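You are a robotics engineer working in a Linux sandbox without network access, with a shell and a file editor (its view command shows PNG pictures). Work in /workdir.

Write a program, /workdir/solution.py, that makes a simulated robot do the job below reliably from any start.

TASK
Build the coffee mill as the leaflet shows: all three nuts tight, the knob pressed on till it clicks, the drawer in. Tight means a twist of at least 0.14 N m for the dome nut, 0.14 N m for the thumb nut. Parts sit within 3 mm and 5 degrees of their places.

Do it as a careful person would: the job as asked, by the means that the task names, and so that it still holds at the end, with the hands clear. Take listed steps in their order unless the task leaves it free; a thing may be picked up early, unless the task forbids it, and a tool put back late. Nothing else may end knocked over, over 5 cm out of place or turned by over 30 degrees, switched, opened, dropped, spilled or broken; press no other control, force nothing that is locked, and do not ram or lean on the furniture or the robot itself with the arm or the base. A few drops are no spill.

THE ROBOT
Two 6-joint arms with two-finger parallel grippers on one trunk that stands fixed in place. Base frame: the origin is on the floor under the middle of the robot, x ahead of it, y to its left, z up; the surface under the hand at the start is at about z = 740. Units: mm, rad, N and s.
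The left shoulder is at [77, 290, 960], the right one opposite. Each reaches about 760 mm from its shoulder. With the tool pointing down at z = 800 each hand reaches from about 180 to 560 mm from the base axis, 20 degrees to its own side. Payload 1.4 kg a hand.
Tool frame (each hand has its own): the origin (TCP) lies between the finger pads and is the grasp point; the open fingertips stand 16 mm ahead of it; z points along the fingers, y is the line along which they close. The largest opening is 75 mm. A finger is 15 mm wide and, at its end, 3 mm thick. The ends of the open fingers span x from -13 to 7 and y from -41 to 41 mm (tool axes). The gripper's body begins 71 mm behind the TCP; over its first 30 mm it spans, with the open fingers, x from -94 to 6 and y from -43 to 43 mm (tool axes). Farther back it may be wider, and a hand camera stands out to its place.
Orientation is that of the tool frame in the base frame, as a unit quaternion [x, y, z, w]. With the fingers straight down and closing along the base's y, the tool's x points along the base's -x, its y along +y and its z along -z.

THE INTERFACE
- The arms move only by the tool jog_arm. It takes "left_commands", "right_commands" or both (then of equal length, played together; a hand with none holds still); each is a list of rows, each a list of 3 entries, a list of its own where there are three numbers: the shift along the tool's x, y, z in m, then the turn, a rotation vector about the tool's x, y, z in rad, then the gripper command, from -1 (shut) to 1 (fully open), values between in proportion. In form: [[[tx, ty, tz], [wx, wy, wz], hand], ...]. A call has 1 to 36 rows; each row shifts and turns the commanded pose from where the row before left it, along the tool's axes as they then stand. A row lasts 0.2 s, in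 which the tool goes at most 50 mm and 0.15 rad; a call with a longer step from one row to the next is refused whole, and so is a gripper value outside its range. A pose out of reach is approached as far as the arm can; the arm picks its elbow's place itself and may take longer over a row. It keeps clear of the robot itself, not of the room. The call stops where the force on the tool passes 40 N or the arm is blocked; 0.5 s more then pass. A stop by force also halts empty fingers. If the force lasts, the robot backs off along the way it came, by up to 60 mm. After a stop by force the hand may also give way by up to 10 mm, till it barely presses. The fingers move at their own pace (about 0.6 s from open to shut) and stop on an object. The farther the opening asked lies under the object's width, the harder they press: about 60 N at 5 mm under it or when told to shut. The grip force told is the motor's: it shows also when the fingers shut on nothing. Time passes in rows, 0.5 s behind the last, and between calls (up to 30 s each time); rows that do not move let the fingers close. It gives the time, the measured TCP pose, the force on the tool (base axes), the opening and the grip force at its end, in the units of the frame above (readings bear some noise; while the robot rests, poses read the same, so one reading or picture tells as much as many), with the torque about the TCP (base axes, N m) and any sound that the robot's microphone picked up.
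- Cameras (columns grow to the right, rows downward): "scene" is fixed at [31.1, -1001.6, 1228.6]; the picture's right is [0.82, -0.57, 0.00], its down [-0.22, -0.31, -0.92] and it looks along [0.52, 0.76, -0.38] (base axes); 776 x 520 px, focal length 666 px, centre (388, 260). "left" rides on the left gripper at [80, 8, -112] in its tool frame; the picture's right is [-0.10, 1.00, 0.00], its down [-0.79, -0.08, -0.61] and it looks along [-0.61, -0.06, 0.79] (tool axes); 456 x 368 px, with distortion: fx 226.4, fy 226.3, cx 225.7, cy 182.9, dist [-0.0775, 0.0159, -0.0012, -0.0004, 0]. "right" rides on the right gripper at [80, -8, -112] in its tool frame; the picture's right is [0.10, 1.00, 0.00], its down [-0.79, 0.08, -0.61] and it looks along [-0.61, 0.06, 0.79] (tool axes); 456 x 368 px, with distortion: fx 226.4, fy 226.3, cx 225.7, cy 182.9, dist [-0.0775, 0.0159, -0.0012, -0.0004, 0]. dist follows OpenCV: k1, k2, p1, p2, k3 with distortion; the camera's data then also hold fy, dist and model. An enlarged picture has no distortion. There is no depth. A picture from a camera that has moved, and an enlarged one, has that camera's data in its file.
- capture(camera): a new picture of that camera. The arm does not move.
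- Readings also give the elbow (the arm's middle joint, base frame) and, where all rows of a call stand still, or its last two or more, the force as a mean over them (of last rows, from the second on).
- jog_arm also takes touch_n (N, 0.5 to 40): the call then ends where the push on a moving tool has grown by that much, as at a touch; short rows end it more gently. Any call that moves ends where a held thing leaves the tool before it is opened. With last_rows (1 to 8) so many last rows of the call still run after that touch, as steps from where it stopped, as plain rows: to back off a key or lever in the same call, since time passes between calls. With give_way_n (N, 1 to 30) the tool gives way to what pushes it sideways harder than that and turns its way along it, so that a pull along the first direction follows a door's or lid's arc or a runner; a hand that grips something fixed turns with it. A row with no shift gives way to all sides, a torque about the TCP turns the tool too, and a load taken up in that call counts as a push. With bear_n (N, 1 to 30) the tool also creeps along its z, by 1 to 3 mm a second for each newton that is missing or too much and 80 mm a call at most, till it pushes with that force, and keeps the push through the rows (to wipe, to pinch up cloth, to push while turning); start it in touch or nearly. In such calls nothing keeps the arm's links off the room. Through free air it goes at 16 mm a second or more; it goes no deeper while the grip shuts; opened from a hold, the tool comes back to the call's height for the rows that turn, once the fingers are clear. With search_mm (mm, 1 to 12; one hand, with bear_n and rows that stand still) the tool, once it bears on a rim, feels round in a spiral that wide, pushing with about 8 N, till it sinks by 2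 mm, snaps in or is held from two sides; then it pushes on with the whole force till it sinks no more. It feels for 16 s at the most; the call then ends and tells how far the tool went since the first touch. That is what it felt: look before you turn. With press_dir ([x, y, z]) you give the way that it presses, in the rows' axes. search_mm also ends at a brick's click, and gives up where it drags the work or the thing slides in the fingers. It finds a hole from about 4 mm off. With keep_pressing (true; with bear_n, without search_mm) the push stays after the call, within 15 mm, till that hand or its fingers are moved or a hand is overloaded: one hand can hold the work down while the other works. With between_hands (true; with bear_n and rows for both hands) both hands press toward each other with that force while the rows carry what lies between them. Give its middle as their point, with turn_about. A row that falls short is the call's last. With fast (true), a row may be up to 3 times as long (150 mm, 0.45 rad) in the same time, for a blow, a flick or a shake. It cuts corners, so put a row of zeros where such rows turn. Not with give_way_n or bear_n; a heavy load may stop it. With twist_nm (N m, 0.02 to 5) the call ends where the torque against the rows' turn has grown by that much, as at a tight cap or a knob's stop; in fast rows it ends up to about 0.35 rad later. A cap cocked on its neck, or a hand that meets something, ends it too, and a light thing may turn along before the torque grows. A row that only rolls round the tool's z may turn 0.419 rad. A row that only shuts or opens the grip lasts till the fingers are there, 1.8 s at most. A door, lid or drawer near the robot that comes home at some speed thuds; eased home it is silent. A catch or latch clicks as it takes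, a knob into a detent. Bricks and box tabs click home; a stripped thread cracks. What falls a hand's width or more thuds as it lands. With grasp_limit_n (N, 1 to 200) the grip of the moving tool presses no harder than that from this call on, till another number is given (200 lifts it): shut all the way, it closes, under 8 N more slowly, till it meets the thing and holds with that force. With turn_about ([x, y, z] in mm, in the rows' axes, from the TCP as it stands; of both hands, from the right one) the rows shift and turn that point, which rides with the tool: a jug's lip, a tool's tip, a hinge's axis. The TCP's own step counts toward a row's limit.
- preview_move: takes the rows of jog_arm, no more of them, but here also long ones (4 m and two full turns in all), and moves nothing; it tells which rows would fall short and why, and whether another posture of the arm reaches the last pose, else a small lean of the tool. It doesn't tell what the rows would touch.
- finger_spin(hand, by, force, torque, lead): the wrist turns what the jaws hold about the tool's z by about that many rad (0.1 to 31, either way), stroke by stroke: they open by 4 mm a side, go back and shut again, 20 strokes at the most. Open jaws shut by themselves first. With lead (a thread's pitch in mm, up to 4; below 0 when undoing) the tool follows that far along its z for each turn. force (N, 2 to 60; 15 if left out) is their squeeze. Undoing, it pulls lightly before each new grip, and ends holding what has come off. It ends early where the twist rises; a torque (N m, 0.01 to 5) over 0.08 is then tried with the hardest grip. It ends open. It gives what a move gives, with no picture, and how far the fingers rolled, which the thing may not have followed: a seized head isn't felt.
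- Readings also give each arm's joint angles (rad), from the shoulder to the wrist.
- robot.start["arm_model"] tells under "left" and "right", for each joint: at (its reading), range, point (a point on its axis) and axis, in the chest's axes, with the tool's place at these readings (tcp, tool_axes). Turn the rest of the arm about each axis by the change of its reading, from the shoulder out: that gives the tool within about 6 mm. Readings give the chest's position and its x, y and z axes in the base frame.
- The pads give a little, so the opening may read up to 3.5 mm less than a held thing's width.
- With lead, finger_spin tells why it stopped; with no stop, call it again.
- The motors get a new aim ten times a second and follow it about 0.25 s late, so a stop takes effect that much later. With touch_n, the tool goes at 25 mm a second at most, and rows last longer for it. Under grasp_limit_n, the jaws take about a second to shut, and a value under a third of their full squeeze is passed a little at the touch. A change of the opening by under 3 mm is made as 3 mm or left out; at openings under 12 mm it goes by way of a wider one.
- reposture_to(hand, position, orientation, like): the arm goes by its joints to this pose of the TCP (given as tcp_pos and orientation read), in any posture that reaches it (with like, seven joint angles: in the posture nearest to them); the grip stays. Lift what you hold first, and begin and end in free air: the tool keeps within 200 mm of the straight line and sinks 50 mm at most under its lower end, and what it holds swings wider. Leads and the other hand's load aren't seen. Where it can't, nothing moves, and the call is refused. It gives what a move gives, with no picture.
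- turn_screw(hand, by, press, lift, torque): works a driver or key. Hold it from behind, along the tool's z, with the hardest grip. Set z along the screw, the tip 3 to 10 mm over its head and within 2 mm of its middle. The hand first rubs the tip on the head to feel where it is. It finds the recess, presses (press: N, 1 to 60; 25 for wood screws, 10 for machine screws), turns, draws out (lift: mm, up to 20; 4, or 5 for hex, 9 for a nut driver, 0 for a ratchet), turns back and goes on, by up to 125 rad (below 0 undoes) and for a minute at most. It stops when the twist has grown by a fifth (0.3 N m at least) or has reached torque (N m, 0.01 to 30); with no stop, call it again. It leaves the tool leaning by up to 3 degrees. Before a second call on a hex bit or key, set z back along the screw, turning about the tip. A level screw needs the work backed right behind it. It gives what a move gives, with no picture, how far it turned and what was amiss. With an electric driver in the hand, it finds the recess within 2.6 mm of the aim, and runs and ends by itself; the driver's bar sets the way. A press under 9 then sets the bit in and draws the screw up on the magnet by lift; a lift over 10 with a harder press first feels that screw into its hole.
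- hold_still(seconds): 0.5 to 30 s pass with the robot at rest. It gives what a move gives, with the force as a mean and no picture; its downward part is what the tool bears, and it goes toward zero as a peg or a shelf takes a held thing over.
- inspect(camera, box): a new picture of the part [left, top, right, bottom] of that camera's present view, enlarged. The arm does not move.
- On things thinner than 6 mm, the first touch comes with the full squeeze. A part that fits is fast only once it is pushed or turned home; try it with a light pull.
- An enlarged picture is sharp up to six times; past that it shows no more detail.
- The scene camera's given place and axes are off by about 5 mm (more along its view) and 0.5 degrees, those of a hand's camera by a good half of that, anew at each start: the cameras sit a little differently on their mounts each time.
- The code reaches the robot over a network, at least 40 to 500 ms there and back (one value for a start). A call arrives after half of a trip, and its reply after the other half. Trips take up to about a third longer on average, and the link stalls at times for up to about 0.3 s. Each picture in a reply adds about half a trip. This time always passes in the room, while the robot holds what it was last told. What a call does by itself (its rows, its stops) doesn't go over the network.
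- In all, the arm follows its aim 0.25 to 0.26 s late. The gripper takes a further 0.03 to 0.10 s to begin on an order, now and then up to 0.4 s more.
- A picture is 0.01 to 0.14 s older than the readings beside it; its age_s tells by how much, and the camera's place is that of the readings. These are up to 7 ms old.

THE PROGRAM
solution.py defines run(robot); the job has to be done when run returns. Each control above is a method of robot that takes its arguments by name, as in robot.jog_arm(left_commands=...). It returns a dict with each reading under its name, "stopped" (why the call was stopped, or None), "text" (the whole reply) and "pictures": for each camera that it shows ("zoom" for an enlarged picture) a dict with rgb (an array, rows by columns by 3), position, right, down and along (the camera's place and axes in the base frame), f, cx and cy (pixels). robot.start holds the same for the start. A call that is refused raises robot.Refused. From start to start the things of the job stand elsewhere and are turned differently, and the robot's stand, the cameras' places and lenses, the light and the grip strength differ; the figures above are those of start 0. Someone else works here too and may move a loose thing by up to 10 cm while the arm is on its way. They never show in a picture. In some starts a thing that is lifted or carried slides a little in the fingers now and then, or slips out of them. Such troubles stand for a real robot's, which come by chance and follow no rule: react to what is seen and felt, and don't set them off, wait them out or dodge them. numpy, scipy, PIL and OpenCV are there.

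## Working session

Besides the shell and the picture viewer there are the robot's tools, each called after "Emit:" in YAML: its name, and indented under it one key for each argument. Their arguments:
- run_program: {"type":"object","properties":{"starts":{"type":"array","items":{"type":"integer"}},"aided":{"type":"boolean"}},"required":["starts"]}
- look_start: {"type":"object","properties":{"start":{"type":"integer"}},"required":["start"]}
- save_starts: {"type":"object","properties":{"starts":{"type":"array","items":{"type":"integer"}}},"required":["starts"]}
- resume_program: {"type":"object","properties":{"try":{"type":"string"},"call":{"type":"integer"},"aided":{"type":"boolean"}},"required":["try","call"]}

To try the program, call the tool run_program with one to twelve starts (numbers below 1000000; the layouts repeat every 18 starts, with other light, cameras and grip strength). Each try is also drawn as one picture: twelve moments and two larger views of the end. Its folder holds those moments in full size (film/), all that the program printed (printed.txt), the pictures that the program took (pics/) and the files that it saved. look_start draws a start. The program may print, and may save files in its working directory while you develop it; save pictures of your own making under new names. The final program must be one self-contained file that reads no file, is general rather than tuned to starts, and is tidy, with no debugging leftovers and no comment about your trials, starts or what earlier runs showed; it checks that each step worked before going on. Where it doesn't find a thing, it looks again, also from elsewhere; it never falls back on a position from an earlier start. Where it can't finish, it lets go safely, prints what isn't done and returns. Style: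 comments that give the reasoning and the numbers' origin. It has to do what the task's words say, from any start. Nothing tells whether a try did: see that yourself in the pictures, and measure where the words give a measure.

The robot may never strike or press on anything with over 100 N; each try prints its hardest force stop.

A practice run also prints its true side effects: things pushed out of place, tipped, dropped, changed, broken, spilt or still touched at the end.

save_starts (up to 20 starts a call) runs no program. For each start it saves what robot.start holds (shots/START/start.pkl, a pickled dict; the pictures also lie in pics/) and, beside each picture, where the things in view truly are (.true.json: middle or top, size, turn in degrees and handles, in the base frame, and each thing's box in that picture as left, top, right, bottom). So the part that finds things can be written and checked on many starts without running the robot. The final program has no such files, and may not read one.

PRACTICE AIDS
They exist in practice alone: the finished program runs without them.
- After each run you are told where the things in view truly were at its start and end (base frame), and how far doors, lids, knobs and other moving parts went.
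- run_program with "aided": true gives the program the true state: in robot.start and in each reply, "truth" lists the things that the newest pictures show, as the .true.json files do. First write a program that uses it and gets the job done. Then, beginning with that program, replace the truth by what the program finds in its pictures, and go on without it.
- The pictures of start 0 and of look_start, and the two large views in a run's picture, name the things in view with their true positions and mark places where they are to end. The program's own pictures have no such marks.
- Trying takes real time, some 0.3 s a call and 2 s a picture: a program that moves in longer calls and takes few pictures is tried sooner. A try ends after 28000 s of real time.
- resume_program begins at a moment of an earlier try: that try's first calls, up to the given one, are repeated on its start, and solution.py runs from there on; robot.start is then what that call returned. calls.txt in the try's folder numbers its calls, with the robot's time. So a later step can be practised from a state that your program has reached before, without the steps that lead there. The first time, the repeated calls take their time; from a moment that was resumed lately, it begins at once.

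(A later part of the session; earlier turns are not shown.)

```bash
cd /workdir && cat src/60_hands.py
```

```text
# ---------------------------------------------------------------------------------------------
# Handling things
# ---------------------------------------------------------------------------------------------

PARK = np.array([-1.3, 0.1, 1.6, 1.4, 1.57, 0])     # an arm swung out to its side
SURVEY = np.array([(-0.8, 0.05, 1.7, 1.45, 1.57, 0.2), (-0.6, 0.65, 1.1, 1.25, 1.45, 0.6),
                   (0, 0.75, 0.95, 1.25, 1.7, -0.5), (0.45, 0.7, 1.0, 1.25, 1.57, 0.2),
                   (0.9, 0.25, 1.6, 1.4, 1.4, 0.4), (0.3, 0.0, 1.75, 1.45, 1.7, -0.6),
                   (0, 0.3, 1.5, 1.35, 1.85, -1.65), (0, -0.15, 1.8, 1.3, 1.4, 0.05),
                   (0.1, 0.4, 1.4, 1.35, 1.57, 1.4)])
STANDING = np.diag([6, 6, 0, 0, 0, 0.08])[:, [0, 1, 5]]     # how a thing on the table may be off


class Hands:
    """Both arms, with the eyes that guide them."""

    HOVER = 40 * EZ                 # over a grasp, where the hand stops to look
    SWEEP = 135.0                   # mm round the TCP that a turning hand needs, and some to spare
    ELBOW_ROOM = 50.0               # mm beside the box, for the hand to take a thing there

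    def __init__(self, robot):
        self.robot = robot
        self.lane = None                # the box's way to where the mill is built
        self.stock = [Thing(name) for name in INVENTORY]
        self.left, self.right = self.arms = [Arm(robot, side) for side in ("left", "right")]
        self.eyes = Eyes(robot)
        self.bench = Bench(self.arms)

    def survey(self):
        """Pictures of the whole table. The first survey also maps it, and calibrates by the map."""
        eyes, shots = self.eyes, []
        new = eyes.map.edges is None
        for arm in sorted(self.arms, key=lambda arm: -norm(arm.chain.base - eyes.scene.eye)):
            self.park(self.other(arm))
            arm.opening = Arm.OPEN
            stations = [q for q in SURVEY if min(self.bench.headroom(arm, [arm.true_pose(q)])) > 30]
            for q in stations:
                arm.bias = np.zeros(6)
                self.travel(arm, q)
                if new and arm not in eyes.mounted:
                    eyes.find_mount(arm)
                shots.append((arm, eyes.capture(arm) if new else eyes.look(arm), arm.q, arm.slack))
        # The arm nearer to the scene camera came last, and now gets out of its sight.
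        self.travel(arm, min([PARK, *stations], key=lambda q: eyes.hidden_by(arm.body(q))))
        tiles = eyes.scene_tiles([TRUNK] + [arm.body(arm.q) for arm in self.arms])
        if new:
            eyes.calibrate(tiles, shots)
        return tiles + [view for _, view, _, _ in shots]

    def take_stock(self):
        """Find all that lies on the table. What is fitted stays on the box."""
        finder, box = Finder(self.eyes.map, self.survey()), self.stock[0]
        before, fitted = box.T, [thing for thing in self.stock if thing.seat is not None]
        for thing in [box] + fitted + [thing for thing in self.stock[1:] if thing not in fitted]:
            if thing in fitted:
                thing.T = box.T @ thing.seat
            else:
                thing.T = finder.find(thing)
            if thing is box and fitted:
                box.T = before if box.T is None else max(box.T @ turns(4), key=lambda T: T[:, 0] @ before[:, 0])
            if thing.T is not None:
                finder.explain(thing.shape, thing.T)
        self.bench.things = [thing for thing in self.stock if thing.T is not None]
        self.note("stock", *[x for thing in self.stock for x in (thing.name, thing.T)])

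    def other(self, arm):
        return self.right if arm is self.left else self.left

    # Moving

    def travel(self, arm, q):
        stations = self.bench.route(arm, q)
        if stations is None:
            self.rise(arm, 45)
            stations = self.bench.route(arm, q)
        if stations is None:
            raise Trouble(f"the {arm.side} hand finds no free way")
        stopped = arm.follow(arm.sweep_to(stations))
        self.carry(arm)
        if stopped:
            raise Trouble(f"the {arm.side} arm was stopped on its way ({stopped})")

    def go(self, arm, T):
        if self.other(arm).held is None:
            self.park(self.other(arm))
        arm.bias = np.zeros(6)
        self.travel(arm, arm.angles(T))

    def park(self, arm):
        if abs(arm.q[0] - PARK[0]) > 0.1:
            arm.bias = np.zeros(6)
            self.travel(arm, PARK)

    def slide(self, arm, T, speed=60, **options):
        stopped = arm.follow(arm.line_to(T, speed), **options)
        self.carry(arm)
        return stopped

    def rise(self, arm, height):
        """Straight up as far as the arm gets, and on from there with the shoulder alone."""
        start = arm.T
        part = next((part for part in (1, 0.7, 0.4) if arm.reaches(shifted(start, part * height * EZ))), 0)
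        if part:
            self.slide(arm, shifted(start, part * height * EZ), free=arm.held is None)
        if part < 1:
            rest = (1 - part) * height / arm.levers(arm.q, (0, 0, 0))[2, 1]
            arm.follow(arm.sweep_to([arm.q + np.eye(6)[1] * rest], 0.4))
            self.carry(arm)

    def carry(self, arm):
        thing = arm.held
        if thing:
            thing.T = arm.T @ arm.hold
            if arm.width < 0.3 * arm.gripped:
                arm.held, arm.load = None, 0.0
                raise Trouble(f"the {thing.name} has slipped out of the fingers")

    def grip(self, arm, opening, **options):
        arm.opening = opening
        arm.play([arm.command] * 3, False, **options)
        arm.gripped = arm.width

    # Seeing

    def close_up(self, arm, wide, points):
        return self.eyes.enlarged(arm.side, wide, points, 8)

    def refit(self, thing, views, freedom, reach, part_of=None, starts=None):
        """Correct a thing's pose by the views; gives the share of its outline that they bear out."""
        blockers = [(shape, T) for shape, T in self.bench.solids([thing, part_of], whole=False)
                    if shape.distance(T, thing.middle) < 200]
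        T, borne = max((fit(thing.shape, start, views, freedom, reach, blockers)
                        for start in starts or [thing.T]), key=lambda result: result[1])
        self.note("refit", thing, T, borne, views, blockers)
        if borne > 0.3:
            thing.T = T
        return borne

    def find_again(self, thing, views):
        """Seek a thing on the table within a few centimetres of where it should be."""
        blockers = [solid for solid in self.bench.solids([thing], whole=False)
                    if solid[0].distance(solid[1], thing.middle) < 200]
        thing.T = seek(thing.name, thing.T, views, blockers)[1]
        if self.refit(thing, views, leeway(thing.name, thing.T, blockers), 4) < 0.3:
            thing.mistakes.append(thing.middle)
            thing.seat = thing.seat if thing.home else None
            raise Trouble(f"the {thing.name} is not where it should be")

    def note(self, *what):
        pass

    def in_hand(self, arm):
        """How a held thing may be off: the pads centre it, but it may slide and pivot between them."""
        axes = arm.T[:3, :3]
        return np.hstack([np.vstack([axes * [2, 0.4, 2], np.zeros((3, 3))]),
                          lever(axes.T, apply(arm.T, (0, 0, 11)), arm.held.T[:3, 3]) * [0.01, 0.03, 0.01]])

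    def watch(self, arm, point, but):
        """Bring the other hand's camera to where it sees the point across the first one's view."""
        other = self.other(arm)
        other.opening = Arm.OPEN
        home = np.arctan2(*(other.chain.base - point)[1::-1])
        first = unit((apply(arm.T, arm.mount[:3, 3]) - point)[:2])
        probes = point + block(9, 9, (-6, 10))
        solids, options = self.bench.solids(but, other), []
        for swing, slope, distance in product(np.radians(range(-60, 21, 20)), np.radians([20, 30, 40]),
                                              (270, 330, 390)):
            way = heading(home + swing)
            eye = point + distance * (way * np.cos(slope) + EZ * np.sin(slope))
            # So leaned, the camera looks straight at the point and has much table below it.
            R = hand_axes(home + swing + np.pi, np.radians(53) - slope)
            tool = pose(eye - R @ other.mount[:3, 3], R)
            aside = norm((apply(tool, gripper(Arm.OPEN).knots) - point)[:, :2]).min()
            if other.chain.margin(other.chain.solve(tool)) > 0.15 and aside > self.SWEEP:
                hidden = np.any([shape.hides(T, probes, eye) for shape, T in solids], 0).mean()
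                options.append((2 * hidden + (way[:2] @ first) ** 2 + abs(swing) / 4 + slope / 2
                                + distance / 600, tool))
        for _, tool in sorted(options, key=lambda option: option[0]):
            if min(self.bench.headroom(other, [tool])) > 25:
                other.bias = np.zeros(6)
                self.travel(other, other.angles(tool))
                return other
        return None

    # Picking up and putting down

    def options(self, thing, places, approach, arms, grasps):
        return {(arm, grasp): (cost + grasp.cost / 2, place) for arm in arms if grasps
                for grasp, (cost, place) in self.bench.holds(arm, thing, places, grasps, approach).items()}

    def picks(self, thing):
        places = thing.T @ turns(ALIKE.get(thing.name, 24))
        return (self.options(thing, places, self.HOVER, self.arms, GRASPS[thing.name])
                or self.options(thing, places, self.HOVER, self.arms, ROUGH.get(thing.name, [])))

    @staticmethod
    def best(picks, drops):
        """The cheapest grasp that serves at both ends: cost, arm, grasp, and the two places."""
        return min(((picks[key][0] + drops[key][0], *key, picks[key][1], drops[key][1])
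                    for key in picks if key in drops), key=lambda way: way[0], default=None)

    def spots(self, thing):
        """Free places on the table for a thing, the handiest for the left arm first."""
        grid = self.eyes.map.coarse[::4, ::4].reshape(-1, 3)
        size = norm(apply(resting(thing.name), thing.shape.knots)[:, :2]).max()
        reach = norm((grid - self.left.chain.base)[:, :2])
        cost = np.abs(reach - 380) + 0.15 * norm(grid - thing.middle)
        cost[self.eyes.map.inside(grid) < 0.6 * size + 25] = np.inf
        for other in self.bench.things:
            if other is not thing:
                room = other.shape.distance(other.T, grid + [0, 0, 8]) - size
                cost += np.where(room < 10, np.inf, 2 * np.maximum(45 - room, 0))
        cost[beside(self.lane, grid) < size + 25] = np.inf
        cost[beside(self.lane[-1:], grid) < size + self.ELBOW_ROOM] = np.inf
        return grid[[k for k in np.argsort(cost) if cost[k] < np.inf]]

    def relay(self, thing, picks, drops):
        """A way to set a thing down where it can be taken in one of the grasps that drops needs."""
        alike = turns(ALIKE.get(thing.name, 24))
        plain = thing.name not in ALIKE and thing.name not in LYING
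        spots = self.spots(thing)[:120]

        def choice(offers, places):
            found = {}
            for arm in self.arms:
                grasps = sorted((g for a, g in offers if a is arm), key=lambda g: offers[arm, g][0])
                if grasps:
                    found |= self.options(thing, places, self.HOVER, [arm], grasps[:8])
            return found

        ways = []
        for spot in spots if picks else []:
            for turn in turns(1 if plain else 12):
                places = pose(spot) @ turn @ resting(thing.name) @ alike
                first = self.best(picks, choice(picks, places))
                second = first and self.best(choice(drops, places), drops)
                if second and self.bench.room(thing.shape, places[0], [thing]) > 8:
                    ways.append((first[0] + second[0], *first[1:]))
            if len(ways) >= (3 if plain else 8):
                break
        return min(ways, key=lambda way: way[0], default=None)

    def fetch(self, thing, goals, approach, arms, grasps=None):
        """Take a thing so that one of the arms can bring it to one of the goals; gives both."""
        grasps = grasps or GRASPS[thing.name]
        for _ in range(6):
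            drops = self.options(thing, goals, approach, arms, grasps)
            picks = self.picks(thing)
            way = self.best(picks, drops)
            direct = way is not None
            way = way or self.relay(thing, picks, drops)
            self.note("plan", thing, len(picks), len(drops), direct, way)
            if way is None:
                raise Trouble(f"no grasp was found for the {thing.name}")
            _, arm, grasp, thing.T, goal = way
            if self.pick(arm, thing, grasp):
                if direct:
                    return arm, goal
                self.put_down(arm, goal)
        raise Trouble(f"the {thing.name} could not be picked up")

    def move_aside(self, thing):
        """Gives whether there was a way to do it."""
        picks = self.picks(thing)
        way = self.relay(thing, picks, {(self.left, g): (g.cost, None) for g in GRASPS[thing.name]})
        self.note("plan", thing, len(picks), 0, False, way)
        if way is not None:
            _, arm, grasp, thing.T, goal = way
            if self.pick(arm, thing, grasp):
                self.put_down(arm, goal)
        return way is not None

    def take(self, arm, thing, grasp, hover=HOVER):
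        """Close the fingers on a thing; gives whether they hold it as meant."""
        arm.opening, arm.grasp = grasp.opening, grasp
        self.go(arm, shifted(thing.T @ grasp.T, hover))
        self.find_again(thing, [self.close_up(arm, self.eyes.look(arm), apply(thing.T, thing.shape.knots))])
        tool = thing.T @ grasp.T
        self.slide(arm, shifted(tool, 14 * EZ))
        arm.settle(shifted(tool, 14 * EZ), 3)
        self.slide(arm, tool, 25)
        arm.settle(tool, 1.3, (0, 0, TIP))
        self.grip(arm, 0)
        self.note("shut", arm, tool)
        rough = grasp in ROUGH.get(thing.name, [])
        if abs(arm.width + 1.8 - grasp.width) > (6.5 if rough or thing.name == "box" else 3) or arm.width < 0.5:
            self.grip(arm, grasp.opening)
            self.rise(arm, self.HOVER[2])
            return False
        # The fingers have pushed it to their middle, and perhaps turned it.
        across, pads = arm.T[:3, 1], apply(arm.T, (0, 0, TIP - 3))
        thing.T = shifted(thing.T, across * (across @ (arm.T - tool)[:3, 3]))
        if rough:
            wide = self.eyes.look(arm)
            thing.T = max((seek(thing.name, pose(pads, rot(EZ * angle)) @ shifted(thing.T, -pads), [wide])
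                           for angle in np.arange(-3, 4) * 0.3), key=first)[1]
        arm.held, arm.hold = thing, inv(arm.T) @ thing.T
        arm.load_point = apply(arm.hold, thing.shape.middle)
        return True

    def pick(self, arm, thing, grasp):
        if not self.take(arm, thing, grasp):
            return False
        above, thing.seat = shifted(arm.T, self.HOVER), None
        arm.bear(WEIGHT.get(thing.name, 0.1))
        self.slide(arm, above, free=False)
        self.note("lifted", arm, above)
        arm.settle(above, 7, turn=0.06, tries=3)
        self.lift_off(arm)
        return True

    def lift_off(self, arm):
        """Raise a held thing straight up, if it is on the mill."""
        thing, box = arm.held, self.stock[0]
        if beside(box.T[None], thing.middle[None]) < 25:
            top = max(apply(other.T, other.shape.knots)[:, 2].max() for other in self.bench.things
                      if other is box or other.seat is not None)
            rest = top + 10 - apply(thing.T, thing.shape.knots)[:, 2].min()
            if rest > 0:
                self.rise(arm, rest)

    def check_hold(self, arm, views):
        self.carry(arm)
        borne = self.refit(arm.held, views, self.in_hand(arm), 3)
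        arm.hold = inv(arm.T) @ arm.held.T
        return borne

    def put_down(self, arm, goal):
        thing = arm.held
        # However it has turned in the fingers, the hand keeps the heading that was planned for it.
        askew = rotvec((goal @ arm.grasp.T @ arm.hold @ inv(goal))[:3, :3])[2]
        middle = apply(goal, thing.shape.middle)
        goal = pose(middle, rot(EZ * askew)) @ shifted(goal, -middle)
        self.go(arm, shifted(goal @ inv(arm.hold), self.HOVER))
        self.eyes.look(arm)
        tool = goal @ inv(arm.hold)
        self.slide(arm, shifted(tool, 8 * EZ), free=False)
        arm.settle(shifted(tool, 8 * EZ), 3)
        self.slide(arm, shifted(tool, -1 * EZ), 20, free=False)
        self.note("down", arm, tool)
        self.release(arm)
        thing.T = shifted(goal, (thing.T - goal)[:3, 3] * [1, 1, 0])
        self.rise(arm, self.HOVER[2])
        self.find_again(thing, [self.eyes.look(arm)])

    def release(self, arm):
        arm.bear(0)
        self.carry(arm)
        self.grip(arm, arm.grasp.opening)
        arm.held = None

    def lay_down(self, arm):
        thing = arm.held
        self.lift_off(arm)
        for spot in self.spots(thing)[:120]:
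            places = [T for T in pose(spot) @ turns(12) @ resting(thing.name)
                      if self.bench.room(thing.shape, T, [thing]) > 8]
            for _, goal in self.options(thing, np.reshape(places, (-1, 4, 4)), self.HOVER, [arm], [arm.grasp]).values():
                return self.put_down(arm, goal)
        raise Trouble(f"there is no room to lay the {thing.name} down")

    def let_go(self, arm):
        """Empty a hand and draw it back. What is fitted stays, and the rest goes onto the table."""
        if arm.held and arm.held.seat is None and arm.held.name != "box":
            return self.lay_down(arm)
        arm.held, arm.load, arm.opening = None, 0.0, max(arm.opening, min(arm.width + 14, Arm.OPEN))
        arm.play([arm.q] * 4, False)
        if min(self.bench.headroom(arm, [arm.T])) < 20:
            if arm.T[2, 2] > -0.65:     # a hand that reaches in from the side goes back the same way
                self.slide(arm, shifted(arm.T, -45 * arm.T[:3, 2]))
            self.rise(arm, 45)
```

```bash
cd /workdir && cat src/68_seats.py src/70_job.py src/72_mill.py src/80_run.py
```

```text
# ---------------------------------------------------------------------------------------------
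# The finished mill: heights over the table
# ---------------------------------------------------------------------------------------------

SEATS = {"spindle": 50.5, "ring burr": 67.2, "hopper": TOP, "thumb nut": 96.0, "lid": 133.2,
         "sleeve": 151.2, "setting ring": 163.3, "crank": 171.3, "dome nut": 179.3, "knob": 179.3}
SPINDLE_TOP = 185.0
STUD_TOP = 104.0
SHOULDERS = 16.0                    # under its tip the spindle steps out twice within so many mm
BOSS = 32.5                         # where the hopper's bore begins, over its foot
LID_BORE = 2.5                      # and the lid's


def seats_of(name, count=24, yaw=0.0):
    return pose(SEATS[name] * EZ, rot(EZ * yaw)) @ turns(count)


PITCH = 1.0                         # mm a turn, of all three threads
LOOSE = 36                          # an opening that clears a nut by 7 mm a side
TIGHT = 0.36                        # N m: twice what is asked, as the reading is good to 0.05 or so
PIN_LENGTH = 16.0

STEADY = [Grasp("crank", (*PIN, 0), 11, 180 + aside, lean, 5.8, 13, abs(aside - 15) / 90 + (75 - lean) / 12, True)
          for aside in range(-45, 76, 15) for lean in (55, 65, 70, 75)]
# At this lean the wrist stands straight over the fingertips, so pressing doesn't bend it.
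PRESS = Grasp("knob", AXIS, 22, 0, 10, 30, fitted=True)


# ---------------------------------------------------------------------------------------------
# The job
# ---------------------------------------------------------------------------------------------

class Job(Hands):
    """The leaflet's steps. The left hand builds; the right one passes things, watches and holds."""

    clicked = False                 # whether the knob was heard to snap on

    def part(self, name):
        """The loose part of that name; the one that is fitted, if none is loose."""
        things = [thing for thing in self.stock if thing.name == name]
        thing = min(things, key=lambda thing: (thing.seat is not None, thing.T is None))
        if thing.T is None:
            raise Trouble(f"the {name} was not found")
        return thing

    # Step 1. The box stands too far out for a hand to turn the nuts, so it is drawn nearer.

    def sites(self):
        """Near enough to spin the nuts from straight above, with both studs equally far away, and
        within the right hand's reach as well. Each comes with its cost."""
        for reach, bearing in product(range(310, 411, 10), np.radians(range(-50, 11, 3))):
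            site = upright(*(self.left.chain.base + reach * heading(bearing))[:2], TABLE, bearing - 3 * np.pi / 4)
            if self.eyes.map.inside(apply(site, block(74, 74, [0]))).min() > 0:
                yield max(reach - 365, 0) / 8 + abs(reach - 350) / 20 + abs(site[1, 3] - 135) / 20, site

    def plan_lane(self, sites):
        """Choose the box's way, round the stand; gives the loose things that lie in it."""
        box, options = self.part("box"), []
        outlines = {thing: thinned(apply(thing.T, thing.shape.wire) * [1, 1, 0], 8)
                    for thing in self.bench.things if thing is not box}
        for (cost, site), detour in product(sites, [(0, 0, 0), (-70, 0, 0), (-130, 0, 0), (-70, -40, 0)]):
            lane = lane_to(box.T, detour, site)
            crowd = [thing for thing, points in outlines.items() if thing.name != "stand" and (
                crowding(lane, points, 12) or beside(lane[-1:], points).min() < 0.7 * self.ELBOW_ROOM)]
            for stand in self.bench.named("stand"):     # it is screwed down; the drawer must pass it too
                cost += crowding(np.array([*lane, site @ pose(-150 * EY)]), outlines[stand], 20) ** 2 / 20
            options.append((cost + len(crowd) + norm(detour) / 200, lane, crowd))
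        if not options:
            raise Trouble("there is no room for the mill within reach")
        _, self.lane, crowd = min(options, key=first)
        return crowd

    def longest_haul(self):
        """The arm and grasp that take the box farthest along its lane, and the poses on the way."""
        hauls = [(1, None, None, None)]
        for (arm, grasp), (cost, _) in self.picks(self.part("box")).items():
            tools = self.lane @ grasp.T
            fine = [arm.chain.margin(q) > 0.1 and TRUNK.gap(np.eye(4), gripper(grasp.opening, True), tool) > 15
                    for q, tool in zip(arm.chain.solve(tools), tools)]
            count = np.argmin(fine + [False])
            hauls.append((count - min(3 * cost, count / 2), arm, grasp, self.lane[:count]))
        _, arm, grasp, way = max(hauls, key=first)
        if arm is None:
            raise Trouble("no grasp was found for the box")
        return arm, grasp, way

    def haul(self, box, arm, grasp, way):
        """Slide the box along; bearing part of its weight eases the pull on the soft wrist."""
        if self.take(arm, box, grasp):
            arm.bear(0.4 * WEIGHT["box"])
            path = [arm.angles(T @ inv(arm.hold), 0.0) for T in way]
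            stopped = arm.follow(arm.sweep_to(path, 0.3), free=False)
            self.note("hauled", arm, way[-1] @ inv(arm.hold), stopped)
            arm.play([arm.q], False)        # take the strain out before the fingers open
            self.release(arm)
            self.rise(arm, 70)
            box.T = upright(*box.T[:2, 3], TABLE, yaw_of(box.T))
            self.find_again(box, [self.eyes.look(arm)])

    def set_box(self):
        box = self.part("box")
        crowd = self.plan_lane(list(self.sites()))
        site = self.lane[-1]
        self.note("site", site, [thing.name for thing in crowd])
        for _ in range(16):
            # What is easiest to take goes first, and makes room for the rest.
            if not any(map(self.move_aside, sorted(crowd, key=lambda thing: -beside(self.lane[:1], thing.middle[None])))):
                if any(crowding(self.lane, apply(thing.T, thing.shape.knots), 2) for thing in crowd):
                    raise Trouble("no room could be made for the box")
                if norm((site - box.T)[:3, 3]) < 15 and abs(wrap(yaw_of(site) - yaw_of(box.T))) < 0.1:
                    self.lane = box.T[None]
                    return
                self.haul(box, *self.longest_haul())
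            crowd = self.plan_lane([(0, site)])
        raise Trouble("the box could not be brought within reach")

    # Measuring the mill

    def two_views(self, watcher, points):
        """Enlarged pictures of the points from the left hand and from the watching one."""
        wides = [(arm, self.eyes.look(arm)) for arm in (self.left, watcher) if arm]
        self.note("located", [wide.located for _, wide in wides])
        self.carry(self.left)
        return [self.close_up(arm, wide, points) for arm, wide in wides if wide.located or arm is self.left]

    def find_mill(self, watcher):
        box = self.part("box")
        self.refit(box, self.two_views(watcher, apply(box.T, box.shape.knots)), STANDING, 6)
        for thing in self.bench.things:
            if thing.seat is not None:
                thing.T = box.T @ thing.seat

    def fitted(self, thing):
        thing.seat = inv(self.part("box").T) @ thing.T

    def spindle_tip(self, views=()):
        """The spindle's pin stays in its bearing, but it may lean."""
        spindle = self.part("spindle")
        if views:
            self.refit(spindle, views, np.eye(6)[:, 3:5] * 0.02, 5)
            self.fitted(spindle)
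        return apply(spindle.T, (0, 0, SPINDLE_TOP - SEATS["spindle"]))

    # Fitting a part

    def bring(self, thing, seats, rise, grasps=None):
        """Fetch a part and hold it a little more than rise over one of its seats on the box.

        Gives its goal there, and the hand that watches."""
        box, arm = self.part("box"), self.left
        _, goal = self.fetch(thing, box.T @ seats, (rise + 8) * EZ, [arm], grasps)
        seat = inv(box.T) @ goal
        self.go(arm, self.over(goal, rise + 12))
        watcher = self.watch(arm, goal[:3, 3] + rise * EZ, [thing])
        self.find_mill(watcher)
        return box.T @ seat, watcher

    def over(self, goal, rise):
        """The left tool's pose that has the held part so high over the goal."""
        return shifted(goal, rise * EZ) @ inv(self.left.hold)

    def measure(self, watcher, *points):
        """See how the part sits in the fingers; gives the views, which also show the points."""
        arm = self.left
        views = self.two_views(watcher, np.vstack([apply(arm.held.T, arm.held.shape.knots), *points]))
        self.check_hold(arm, views)
        return views

    def line_up(self, goal, rise, mouth=0.0, turn=0.02):
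        arm = self.left
        self.slide(arm, self.over(goal, rise + 5), 40, free=False)
        self.eyes.look(arm)
        arm.settle(self.over(goal, rise + 2.5), 0.7, apply(arm.hold, (0, 0, mouth)), turn)
        self.note("before", arm, self.over(goal, rise))

    def enter(self, goal, rise, depth, mouth=0.0, turn=0.02):
        """Lower the held part through a narrow place, which it meets so high over the goal."""
        arm = self.left
        point = apply(arm.hold, (0, 0, mouth))
        self.line_up(goal, rise, mouth, turn)
        inside = self.over(goal, rise - depth)
        for radius in (2, 3.5, None):
            if arm.creep(inside, point, 1.3 * turn):
                self.carry(arm)
                self.note("inside", arm, inside)
                return
            self.note("stuck", arm, inside)
            if radius:
                self.wiggle(shifted(inside, (arm.T - inside)[2, 3] * EZ), radius)
        self.carry(arm)
        raise Trouble(f"the {arm.held.name} does not go in")

    def wiggle(self, tool, radius):
        """Feel for the hole in a small circle, pressing lightly."""
        arm, weight = self.left, self.left.load
        arm.bear(weight - 2.5)
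        arm.follow([arm.angles(shifted(tool, radius * heading(angle) * (angle < 7)), 0.0)
                    for angle in np.arange(0, 8, 0.7)], free=False)
        arm.bear(weight)

    def set_home(self, goal, watcher, rise):
        """Press the held part onto its seat, leave it there, and see that it sits right."""
        arm, thing = self.left, self.left.held
        self.slide(arm, self.over(goal, 0), 30, free=False)
        arm.bear(-4)
        self.note("pressed", arm, self.over(goal, 0))
        self.measure(watcher)
        self.note("seat", inv(goal) @ thing.T)
        if abs(thing.T[2, 3] - goal[2, 3]) > 2:
            raise Trouble(f"the {thing.name} does not reach its seat")
        self.leave(goal, watcher, rise)

    def leave(self, goal, watcher, rise):
        arm, thing = self.left, self.left.held
        self.release(arm)
        self.fitted(thing)
        self.rise(arm, rise + 8)
        views = self.two_views(watcher, apply(thing.T, thing.shape.knots))
        self.refit(thing, views, np.diag([1, 1, 2, 0.02, 0.02, 0.02]), 4)
        self.note("left", inv(goal) @ thing.T, inv(self.part("box").T) @ thing.T)
        self.fitted(thing)
        off = change_between(goal, thing.T)
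        # The crank hangs down until its nut is on.
        slant = np.radians(25 if thing.name == "crank" else 6)
        thing.home = norm(off[:2]) < 4 and abs(off[2]) < 2.5 + 3 * (thing.name == "crank") and norm(off[3:5]) < slant
        if not thing.home:
            raise Trouble(f"the {thing.name} does not sit right")

    def set_spindle(self):
        clear = TOP - SEATS["spindle"] + 5
        goal, watcher = self.bring(self.part("spindle"), seats_of("spindle"), clear)
        self.measure(watcher)
        self.enter(goal, 7, 5)          # the pin is 7 mm long
        self.set_home(goal, watcher, clear + 12)

    def over_spindle(self, name, seats, grasps=None):
        """Bring a part over the spindle's tip; gives its goal, that goal in line with the tip, and the watcher."""
        clear = SPINDLE_TOP - SEATS[name]
        goal, watcher = self.bring(self.part(name), seats, clear, grasps)
        tip = self.spindle_tip(self.measure(watcher, self.spindle_tip() - 25 * EZ))
        return goal, shifted(goal, (tip - goal[:3, 3]) * [1, 1, 0]), watcher

    def set_burr(self):
        goal, in_line, watcher = self.over_spindle("ring burr", seats_of("ring burr"))
        clear = SPINDLE_TOP - SEATS["ring burr"]
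        self.slide(self.left, self.over(in_line, clear + 5))
        self.slide(self.left, self.over(in_line, clear - 35))
        self.enter(goal, TOP - SEATS["ring burr"], 5)
        self.set_home(goal, watcher, clear)

    def set_hopper(self):
        goal, in_line, watcher = self.over_spindle("hopper", seats_of("hopper", 2, np.pi / 4))
        clear = SPINDLE_TOP - SEATS["hopper"]
        self.enter(in_line, clear - BOSS, SHOULDERS, BOSS)
        self.enter(goal, STUD_TOP - TOP, 4, turn=0.007)
        self.set_home(goal, watcher, clear)

    def set_lid(self):
        _, in_line, watcher = self.over_spindle("lid", seats_of("lid"))
        clear = SPINDLE_TOP - SEATS["lid"]
        self.slide(self.left, self.over(in_line, clear + 5))
        # Its bore is wide for the spindle, but narrow for the hopper's boss, on which the sleeve sits.
        self.enter(in_line, SEATS["sleeve"] - SEATS["lid"] - LID_BORE, 6, LID_BORE)
        self.set_home(in_line, watcher, clear)

    def slip_on(self, name):
        goal, in_line, watcher = self.over_spindle(name, seats_of(name))
        clear = SPINDLE_TOP - SEATS[name]
        self.enter(in_line, clear, SHOULDERS)
        self.set_home(goal, watcher, clear)

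    # The whole

    def steps(self):
        return [("box", self.set_box), ("spindle", self.set_spindle), ("ring burr", self.set_burr),
                ("hopper", self.set_hopper),
                ("first thumb nut", lambda: self.set_thumb_nut(STUDS[0])),
                ("second thumb nut", lambda: self.set_thumb_nut(STUDS[1])),
                ("lid", self.set_lid), ("sleeve", lambda: self.slip_on("sleeve")),
                ("setting ring", lambda: self.slip_on("setting ring")), ("crank", self.set_crank),
                ("dome nut", self.set_dome_nut), ("knob", self.set_knob), ("click of the knob", self.press_knob),
                ("drawer", self.set_drawer), ("closing of the drawer", self.shut_drawer)]

    def start_afresh(self):
        """With empty hands, and a new look at everything."""
        for arm in self.arms:
            self.let_go(arm)
        for thing in self.bench.things[1:]:     # what was let slip on the spindle has slid down it
            over = inv(self.stock[0].T) @ thing.T
            if thing.seat is None and norm(over[:2, 3]) < 8 and 40 < over[2, 3] < SPINDLE_TOP and thing.name in SEATS:
                thing.seat = upright(*over[:2, 3], SEATS[thing.name], yaw_of(over))
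        self.take_stock()

    def attempt(self, step):
        """Gives whether the step has worked out, in a few tries."""
        for tries in range(5):
            try:
                if tries or not self.bench.things:
                    self.start_afresh()
                step()
                return True
            except (Trouble, self.robot.Refused) as trouble:
                self.note("trouble")
                print(f"Trying again: {trouble}.")
        return False

    def retire(self):
        for move, arm in product((self.let_go, self.park), self.arms):
            try:
                move(arm)
            except (Trouble, self.robot.Refused) as trouble:
                print(f"While drawing the hands back: {trouble}.")


def run(robot):
    job = Job(robot)
    steps = job.steps()
    while steps and job.attempt(steps[0][1]):
        del steps[0]
    job.retire()
    print("Not done: " + ", ".join(name for name, _ in steps) if steps else "The mill is built.")
```

```bash
cd /workdir && cat src/74_nuts.py src/76_top.py
```

```text
    # The nuts

    def free_turn(self, nut, seat):
        """The first and last heading of the longest stroke that the left hand can give a nut."""
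        arm, grasp = self.left, GRASPS[nut.name][0]
        hand, solids = gripper(LOOSE, True), self.bench.solids([nut], arm)
        if self.right.held is None:     # then it will make way
            solids.pop()

        def free(yaw):
            tools = [upright(*seat[:3, 3] + rise * EZ, yaw) @ grasp.T for rise in (2, 7)]
            return all(arm.reaches(T) and min(hand.gap(T, *solid) for solid in solids) > 2 for T in tools)

        outward = np.arctan2(*(seat[:3, 3] - arm.chain.base)[1::-1])
        runs = [list(run) for fits, run in groupby(outward + np.radians(range(120, -121, -5)), free) if fits]
        run = max(runs, key=len, default=[])
        if len(run) < 10:
            raise Trouble(f"there is no room to turn the {nut.name}")
        return run[0], run[-1]

    def stroke(self, nut, last, step):
        """Turn the gripped nut on to the heading last; gives whether it met resistance."""
        arm, grasp = self.left, GRASPS[nut.name][0]
        centre, yaw = nut.T[:3, 3], yaw_of(arm.T @ inv(grasp.T))
        commands = arm.led(arm.arc_to(upright(*centre, yaw) @ grasp.T, centre, -clockwise(yaw, last), step, PITCH))
        stopped = arm.play([*commands, commands[-1]], False, fast=True, twist_nm=0.12)
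        turned = clockwise(yaw, yaw_of(arm.T @ inv(grasp.T)))
        nut.T = upright(*centre - EZ * PITCH * turned / (2 * np.pi), yaw - turned)
        self.note("stroke", arm, nut.T @ grasp.T, arm.torque, np.degrees(turned))
        return stopped is not None

    def turn_back(self, nut, first, step):
        arm, grasp = self.left, GRASPS[nut.name][0]
        arm.opening = LOOSE
        arm.play([arm.q] * 2, False)
        arm.follow(arm.arc_to(nut.T @ grasp.T, nut.T[:3, 3], clockwise(first, yaw_of(nut.T), 1.5), step), fast=True)
        nut.T = upright(*nut.T[:3, 3], first)
        self.note("back", arm, nut.T @ grasp.T)

    def tighten(self, nut, last):
        """Turn on by degrees until the wrist feels the twist; False if the stroke ends first."""
        arm, grasp = self.left, GRASPS[nut.name][0]
        while clockwise(yaw_of(nut.T), last) > 0.05:
            before = arm.angles(nut.T @ grasp.T)
            # Once the nut is hard down, the twist grows by 4 N m for each radian of the command.
            nut.T = nut.T @ pose(R=rot(-EZ * np.clip((1.3 * TIGHT - arm.torque[2]) / 4, 0.03, 0.08)))
            q = arm.angles(nut.T @ grasp.T, 0.0)
            arm.play([q + arm.band * np.clip((q - before) / 0.002, -1, 1)] * 2, False)
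            self.note("twist", arm, nut.T @ grasp.T, arm.torque)
            if arm.torque[2] > TIGHT:
                return True
        return False

    def caught(self):
        """Whether the thread holds the nut against a light tug aside."""
        arm, start = self.left, self.left.T
        tug = 9 * start[:3, 1] + 3 * EZ
        self.slide(arm, shifted(start, tug), 30, free=False)
        self.note("tug", arm, start)
        return (arm.T - start)[:3, 3] @ unit(tug) < 4.5

    def start_nut(self, seat, clear):
        """Set the held nut on the tip of its thread, which is so long, and turn it till it catches."""
        arm, nut = self.left, self.left.held
        first, last = self.free_turn(nut, seat)
        seat = upright(*seat[:3, 3], first - 0.05)
        for radius in (1.2, 2.2, 3.2):
            arm.follow(arm.arc_to(arm.T, nut.T[:3, 3], clockwise(first - 0.05, yaw_of(nut.T), 1.5), 0.12))
            self.line_up(seat, clear)
            arm.creep(self.over(seat, clear - 0.5), arm.hold[:3, 3])
            self.note("on tip", arm, self.over(seat, clear))
            self.wiggle(arm.T, radius)
            self.carry(arm)
            self.note("wiggled", arm, self.over(seat, clear))
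            nut.T = upright(*nut.T[:3, 3], yaw_of(nut.T))
            arm.held = None
            arm.bear(-3)
            self.stroke(nut, last, 0.12)
            arm.bear(0)
            if self.caught():
                return self.fitted(nut)
            arm.held = nut
            self.rise(arm, 10)
        raise Trouble(f"the {nut.name} does not catch its thread")

    def run_down(self, nut, seat, watcher):
        """Screw on a nut that has caught its thread; the left hand is round it."""
        arm, grasp = self.left, GRASPS[nut.name][0]
        first, last = self.free_turn(nut, seat)
        self.note("range", np.degrees([first, last]))
        for count in range(40):
            self.turn_back(nut, first, 0.25 if count else 0.12)
            if count % 4 == 0:
                self.find_nut(nut, seat, watcher)
            arm.settle(nut.T @ grasp.T, 2.5, (0, 0, TIP), 0.035)
            self.grip(arm, 0)
            if abs(arm.width + 1.8 - grasp.width) > 3:
                raise Trouble(f"the fingers have missed the {nut.name}")
            if self.stroke(nut, last, 0.25) and self.tighten(nut, last):
                return
        raise Trouble(f"the {nut.name} does not get tight")

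    def find_nut(self, nut, seat, watcher):
        views = self.two_views(watcher, apply(nut.T, nut.shape.knots))
        found = self.refit(nut, views, np.eye(6)[:, :3] * [2, 2, 1], 3) > 0.3
        self.note("nut", inv(seat) @ nut.T)
        self.fitted(nut)
        return found

    def return_to_nut(self, nut):
        """Bring the open left hand round a nut that is on its thread."""
        nut.T = upright(*nut.T[:3, 3], np.mean(self.free_turn(nut, nut.T)))
        if not self.take(self.left, nut, GRASPS[nut.name][0], 25 * EZ):
            raise Trouble(f"the fingers have missed the {nut.name}")
        self.left.held = None

    def leave_nut(self, nut, seat, watcher):
        arm = self.left
        arm.opening = LOOSE
        arm.play([arm.q] * 3, False)
        self.rise(arm, 35)
        nut.home = self.find_nut(nut, seat, watcher) and (nut.T - seat)[2, 3] < 2.2
        if not nut.home:
            raise Trouble(f"the {nut.name} is not down on its seat")

    def set_thumb_nut(self, stud):
        box, seat = self.part("box"), pose((*stud, SEATS["thumb nut"]))
        for nut in self.bench.named("thumb nut"):
            if nut.seat is not None and norm((nut.seat - seat)[:2, 3]) < 8:
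                goal, watcher = box.T @ seat, self.look_over(nut.middle + 70 * EZ)
                self.return_to_nut(nut)
                break
        else:
            nut, clear = self.part("thumb nut"), STUD_TOP - SEATS["thumb nut"]
            start = self.free_turn(nut, box.T @ seat)[0] - yaw_of(box.T)
            seats = np.array([seat @ upright(0, 0, 0, start - less) for less in (0.1, 0.3)])
            # From 20 mm over the stud, the hand's own camera still sees it under the nut.
            goal, watcher = self.bring(nut, seats, clear + 18, GRASPS["thumb nut"][:1])
            tip = Thing("stud", box.T @ pose((*stud, 0)))
            self.refit(tip, self.measure(watcher, apply(tip.T, tip.shape.knots)),
                       np.eye(6)[:, :3] * [1.5, 1.5, 0.5], 3, box)
            goal = shifted(goal, (tip.T - goal)[:3, 3] * [1, 1, 0])
            self.start_nut(goal, clear)
        self.run_down(nut, goal, watcher)
        self.leave_nut(nut, goal, watcher)

    # The crank, its nut and its knob

    def look_over(self, point, watched=True):
        """Bring the empty left hand's camera nearly over a point of the mill; gives the watcher."""
        arm = self.left
        outward = np.arctan2(*(point - arm.chain.base)[1::-1])
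        arm.opening = Arm.OPEN
        tools = [pose(point + 35 * heading(outward) + 40 * EZ, hand_axes(outward, lean))
                 for lean in (0, 0.1, 0.2, 0.3, 0.45)]     # so high up, the wrist can't bend straight down
        self.go(arm, next(filter(arm.reaches, tools), tools[-1]))
        watcher = self.watch(arm, point, []) if watched else None
        self.find_mill(watcher)
        return watcher

    def find_square(self):
        """The turn from the box's x to the nearest flat of the spindle's square."""
        spindle, box = self.part("spindle"), self.part("box")
        watcher = self.look_over(self.spindle_tip())
        views = self.two_views(watcher, [self.spindle_tip(), self.spindle_tip() - 15 * EZ])
        square = Thing("square", upright(*self.spindle_tip(views)[:2], spindle.T[2, 3]))
        self.refit(square, views, np.diag([0.6, 0.6, 0.4, 0, 0, 0.05]), 1, spindle,
                   [square.T @ turn for turn in turns(72)[:18]])
        return wrap(yaw_of(square.T) - yaw_of(box.T), np.pi / 2)

    def crank_error(self):
        """The turn that would bring the crank to where the leaflet shows it."""
        return wrap(yaw_of(self.part("box").T) - yaw_of(self.part("crank").T))

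    def swing_crank(self):
        """With the left hand on the crank's nut or knob."""
        arm, crank, angle = self.left, self.part("crank"), self.crank_error()
        if abs(angle) > 0.03:
            grip = inv(arm.T) @ crank.T
            arm.follow(arm.arc_to(arm.T, crank.T[:3, 3], angle, 0.05), free=False)
            crank.T = upright(*crank.T[:3, 3], yaw_of(arm.T @ grip))
            self.fitted(crank)
            self.carry(arm)
            self.note("swung", arm, arm.T, np.degrees([angle, wrap(yaw_of(self.part("box").T) - yaw_of(crank.T))]))

    def set_crank(self):
        """On the flat that points it at the right arm, which has to hold it for the nut."""
        arm, box = self.left, self.part("box")
        towards = np.arctan2(*(self.right.chain.base - box.T[:3, 3])[1::-1]) + 0.2 - yaw_of(box.T)
        yaw = towards + wrap(self.find_square() - towards, np.pi / 2)
        _, in_line, watcher = self.over_spindle("crank", seats_of("crank", 1, yaw))
        clear = SPINDLE_TOP - SEATS["crank"]
        self.enter(in_line, clear, clear - 4, turn=0.015)
        self.set_home(in_line, watcher, clear + 10)

    def hold_crank(self):
        """The right hand takes the crank's pin, from the side so as to stay under the left one,
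        and lifts the crank level."""
        arm, crank = self.right, self.part("crank")
        level = upright(*self.spindle_tip()[:2], TABLE + SEATS["crank"] - 1, yaw_of(crank.T))
        ways = [(sum(costs), grasp) for grasp in STEADY for costs in [
            [cost for T in (crank.T, level) for cost, _ in self.bench.holds(
                arm, crank, T[None], [grasp], -40 * (T @ grasp.T)[:3, 2]).values()] + [2 * grasp.cost]]
                if len(costs) == 3]
        if not ways:
            raise Trouble("the crank cannot be held")
        arm.grasp = min(ways, key=lambda way: way[0])[1]
        arm.opening, tool = arm.grasp.opening, crank.T @ arm.grasp.T
        self.note("steady", STEADY.index(arm.grasp), len(ways))
        self.go(arm, shifted(tool, -40 * tool[:3, 2]))
        self.eyes.look(arm)
        self.slide(arm, shifted(tool, 4 * tool[:3, 2]), 30)
        arm.settle(shifted(tool, 4 * tool[:3, 2]), 2.5, turn=0.04)
        self.grip(arm, 0)
        self.note("shut", arm, tool)
        arm.held, arm.hold = crank, inv(arm.T) @ crank.T
        if arm.width < 2:
            raise Trouble("the right hand has missed the crank")
        self.slide(arm, level @ inv(arm.hold), 20, free=False)
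        self.note("level", arm, level @ inv(arm.hold), diff(level, crank.T))

    def let_go_of_crank(self):
        arm = self.right
        arm.play([arm.q], False)
        self.release(arm)
        self.slide(arm, shifted(arm.T, -50 * arm.T[:3, 2]))

    def set_dome_nut(self):
        nut, box, crank = self.part("dome nut"), self.part("box"), self.part("crank")
        if nut.seat is None:
            outward = np.arctan2(*(box.T[:3, 3] - self.left.chain.base)[1::-1])
            seats = seats_of("dome nut", 1, outward + 0.3 - yaw_of(box.T))
            _, in_line, watcher = self.over_spindle("dome nut", seats, GRASPS["dome nut"][:1])
            self.find_crank(watcher)
            self.hold_crank()
            self.start_nut(in_line, SPINDLE_TOP - SEATS["dome nut"])
        else:
            self.find_crank(self.look_over(nut.middle))
            in_line = upright(*nut.T[:2, 3], TABLE + SEATS["dome nut"])
            self.return_to_nut(nut)
            self.hold_crank()
        self.run_down(nut, in_line, None)
        self.let_go_of_crank()
        self.park(self.right)
        # By its tight nut the crank is turned on to where the leaflet shows it.
        self.turn_back(nut, np.mean(self.free_turn(nut, in_line)) - self.crank_error() / 2, 0.25)
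        self.grip(self.left, 0)
        self.swing_crank()
        self.leave_nut(nut, in_line, None)

    def find_crank(self, watcher):
        """Until its nut is on, the crank hangs down by up to a quarter of a radian."""
        crank = self.part("crank")
        level = upright(*self.spindle_tip()[:2], TABLE + SEATS["crank"], yaw_of(crank.T))
        poses = [level @ pose(15 * droop * EZ, rot(droop * EY)) for droop in (0, 0.12, 0.24)]
        views = self.two_views(watcher, np.vstack([apply(T, crank.shape.knots) for T in poses]))
        self.refit(crank, views, np.diag([1, 1, 1, 0.05, 0.05, 0.1]), 8, starts=poses)
        self.fitted(crank)

    def set_knob(self):
        arm, knob, crank = self.left, self.part("knob"), self.part("crank")
        self.find_crank(self.look_over(crank.middle + 20 * EZ))
        seat = pose((*PIN, SEATS["knob"] - SEATS["crank"]))
        goal, watcher = self.bring(knob, crank.seat @ seat @ turns(24), PIN_LENGTH + 12)
        self.find_crank(watcher)
        self.measure(watcher)
        goal = upright(*(crank.T @ seat)[:3, 3], yaw_of(goal))
        self.enter(goal, PIN_LENGTH, 6)
        self.slide(arm, self.over(goal, 0), 20, free=False)
        arm.bear(-3)
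        self.note("pressed", arm, self.over(goal, 0))
        self.leave(goal, watcher, 30)

    def press_knob(self):
        """Take the knob from above and press it home."""
        arm, knob, crank = self.left, self.part("knob"), self.part("crank")
        outward = np.arctan2(*(knob.middle - arm.chain.base)[1::-1])
        knob.T = upright(*knob.T[:3, 3], outward)
        if not self.take(arm, knob, PRESS, 27 * EZ):
            raise Trouble("the knob was missed")
        arm.load_point = apply(arm.hold, (0, 0, 28))
        for force in (12, 20, 28, 36, 45):
            if not self.clicked:
                self.clicked = arm.push(force)
                self.carry(arm)
                self.note("push", arm, knob.T @ PRESS.T, force, (inv(crank.T) @ knob.T)[:3, 3])
        if not self.clicked:
            raise Trouble("the knob does not click")
        self.swing_crank()
        self.leave(crank.T @ pose((*PIN, 8)), None, 30)
        self.find_crank(self.look_over(crank.middle + 35 * EZ))
        self.note("crank", np.degrees(self.crank_error()))
        knob.T = crank.T @ pose((*PIN, 8))
        self.fitted(knob)
        if abs(self.crank_error()) > np.radians(3.5):
            raise Trouble("the crank does not point as in the leaflet")

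    # The drawer

    def pulled_out(self, distance, rise=0.0):
        """The drawer's pose when it stands out of the box by so much."""
        return self.part("box").T @ pose((0, -69.8 - distance, FLOOR + rise))

    def set_drawer(self):
        """Into its opening, which leaves 1.4 mm to each side and 3 mm above, as far as the hand can go."""
        arm, drawer, box = self.left, self.part("drawer"), self.part("box")

        def tool(distance, rise=1.5):
            return self.pulled_out(distance, rise) @ inv(arm.hold)

        if drawer.seat is not None:
            return self.find_drawer(self.look_over(self.pulled_out(100, 90)[:3, 3], False))
        self.fetch(drawer, self.pulled_out(38, 2)[None], -95 * box.T[:3, 1], [arm], GRASPS["drawer"][:16])
        self.go(arm, tool(DEPTH + 20, 20))
        watcher = self.watch(arm, self.pulled_out(30, 50)[:3, 3], [drawer])
        for radius in (3, 6, 9):
            self.find_mill(watcher)
            self.measure(watcher)
            self.slide(arm, tool(DEPTH + 10, 3), 40, free=False)
            self.measure(watcher)
            end, (across, inwards, _) = apply(arm.hold, (0, DEPTH, 0)), box.T[:3, :3].T
            arm.settle(tool(DEPTH + 5), 0.7, end, 0.012)
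            self.note("before", arm, tool(DEPTH + 5))
            if not arm.creep(tool(DEPTH - 5), end, 0.02, inwards):
                self.note("stuck", arm, tool(DEPTH - 5))
                arm.follow([arm.angles(shifted(tool(DEPTH - 9), radius * (angle < 7) * (
                    across * np.cos(angle) + EZ * np.sin(angle) / 2)), 0.0)
                            for angle in np.arange(0, 8, 0.7)], free=False)
            self.note("drawer", arm, tool(DEPTH - 5))
            if (arm.T - tool(DEPTH))[:3, 3] @ inwards > 3:
                break
            self.slide(arm, tool(DEPTH + 15, 4), 30, free=False)
        else:
            raise Trouble("the drawer does not go in")
        for distance in (90, 64, 38):
            self.slide(arm, tool(distance), 25, free=False)
            self.note("drawer", arm, tool(distance))
            if norm((arm.T - tool(distance))[:3, 3]) > 14:
                self.slide(arm, tool(DEPTH + 20, 3), 25, free=False)
                raise Trouble("the drawer jams")
        self.release(arm)
        drawer.T = self.pulled_out(-(inv(self.pulled_out(0)) @ drawer.T)[1, 3])
        self.fitted(drawer)
        self.rise(arm, 45)
        self.find_drawer(watcher)

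    def find_drawer(self, watcher):
        drawer, box = self.part("drawer"), self.part("box")
        along = np.c_[np.r_[10 * box.T[:3, 1], 0, 0, 0], np.diag([1.5, 1.5, 0.5, 0, 0, 0.015])]
        self.refit(drawer, self.two_views(watcher, apply(drawer.T, block(56, (-30, 0), (0, 41)))), along, 6)
        self.fitted(drawer)
        self.note("drawer at", drawer.seat)

    def shut_drawer(self):
        arm, drawer, box = self.left, self.part("drawer"), self.part("box")
        inwards = box.T[:3, 1]
        R = hand_axes(yaw_of(box.T) + np.pi / 2, np.radians(40))
        face = apply(drawer.T, (0, -28, 21.5))
        way = -69.8 - drawer.seat[1, 3]
        tool = pose(face - R @ (-3, 0, TIP), R)
        arm.opening = 0
        self.go(arm, shifted(tool, -15 * inwards))
        self.eyes.look(arm)
        arm.settle(shifted(tool, -10 * inwards), 2)
        self.slide(arm, shifted(tool, (way - 6) * inwards), 25, free=False)
        self.note("pushed", arm, shifted(tool, way * inwards))
        self.slide(arm, shifted(tool, (way + 5) * inwards), 8, free=False)
        self.note("pushed", arm, shifted(tool, way * inwards))
        drawer.seat[1, 3] += (arm.T - tool)[:3, 3] @ inwards
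        self.slide(arm, shifted(arm.T, -30 * inwards + 30 * EZ), free=False)
        self.look_over(self.pulled_out(100, 60)[:3, 3], False)      # from above, its depth shows
        self.find_drawer(None)
        drawer.home = drawer.seat[1, 3] > -69.8 - 2
        if not drawer.home:
            raise Trouble("the drawer is not shut")
```

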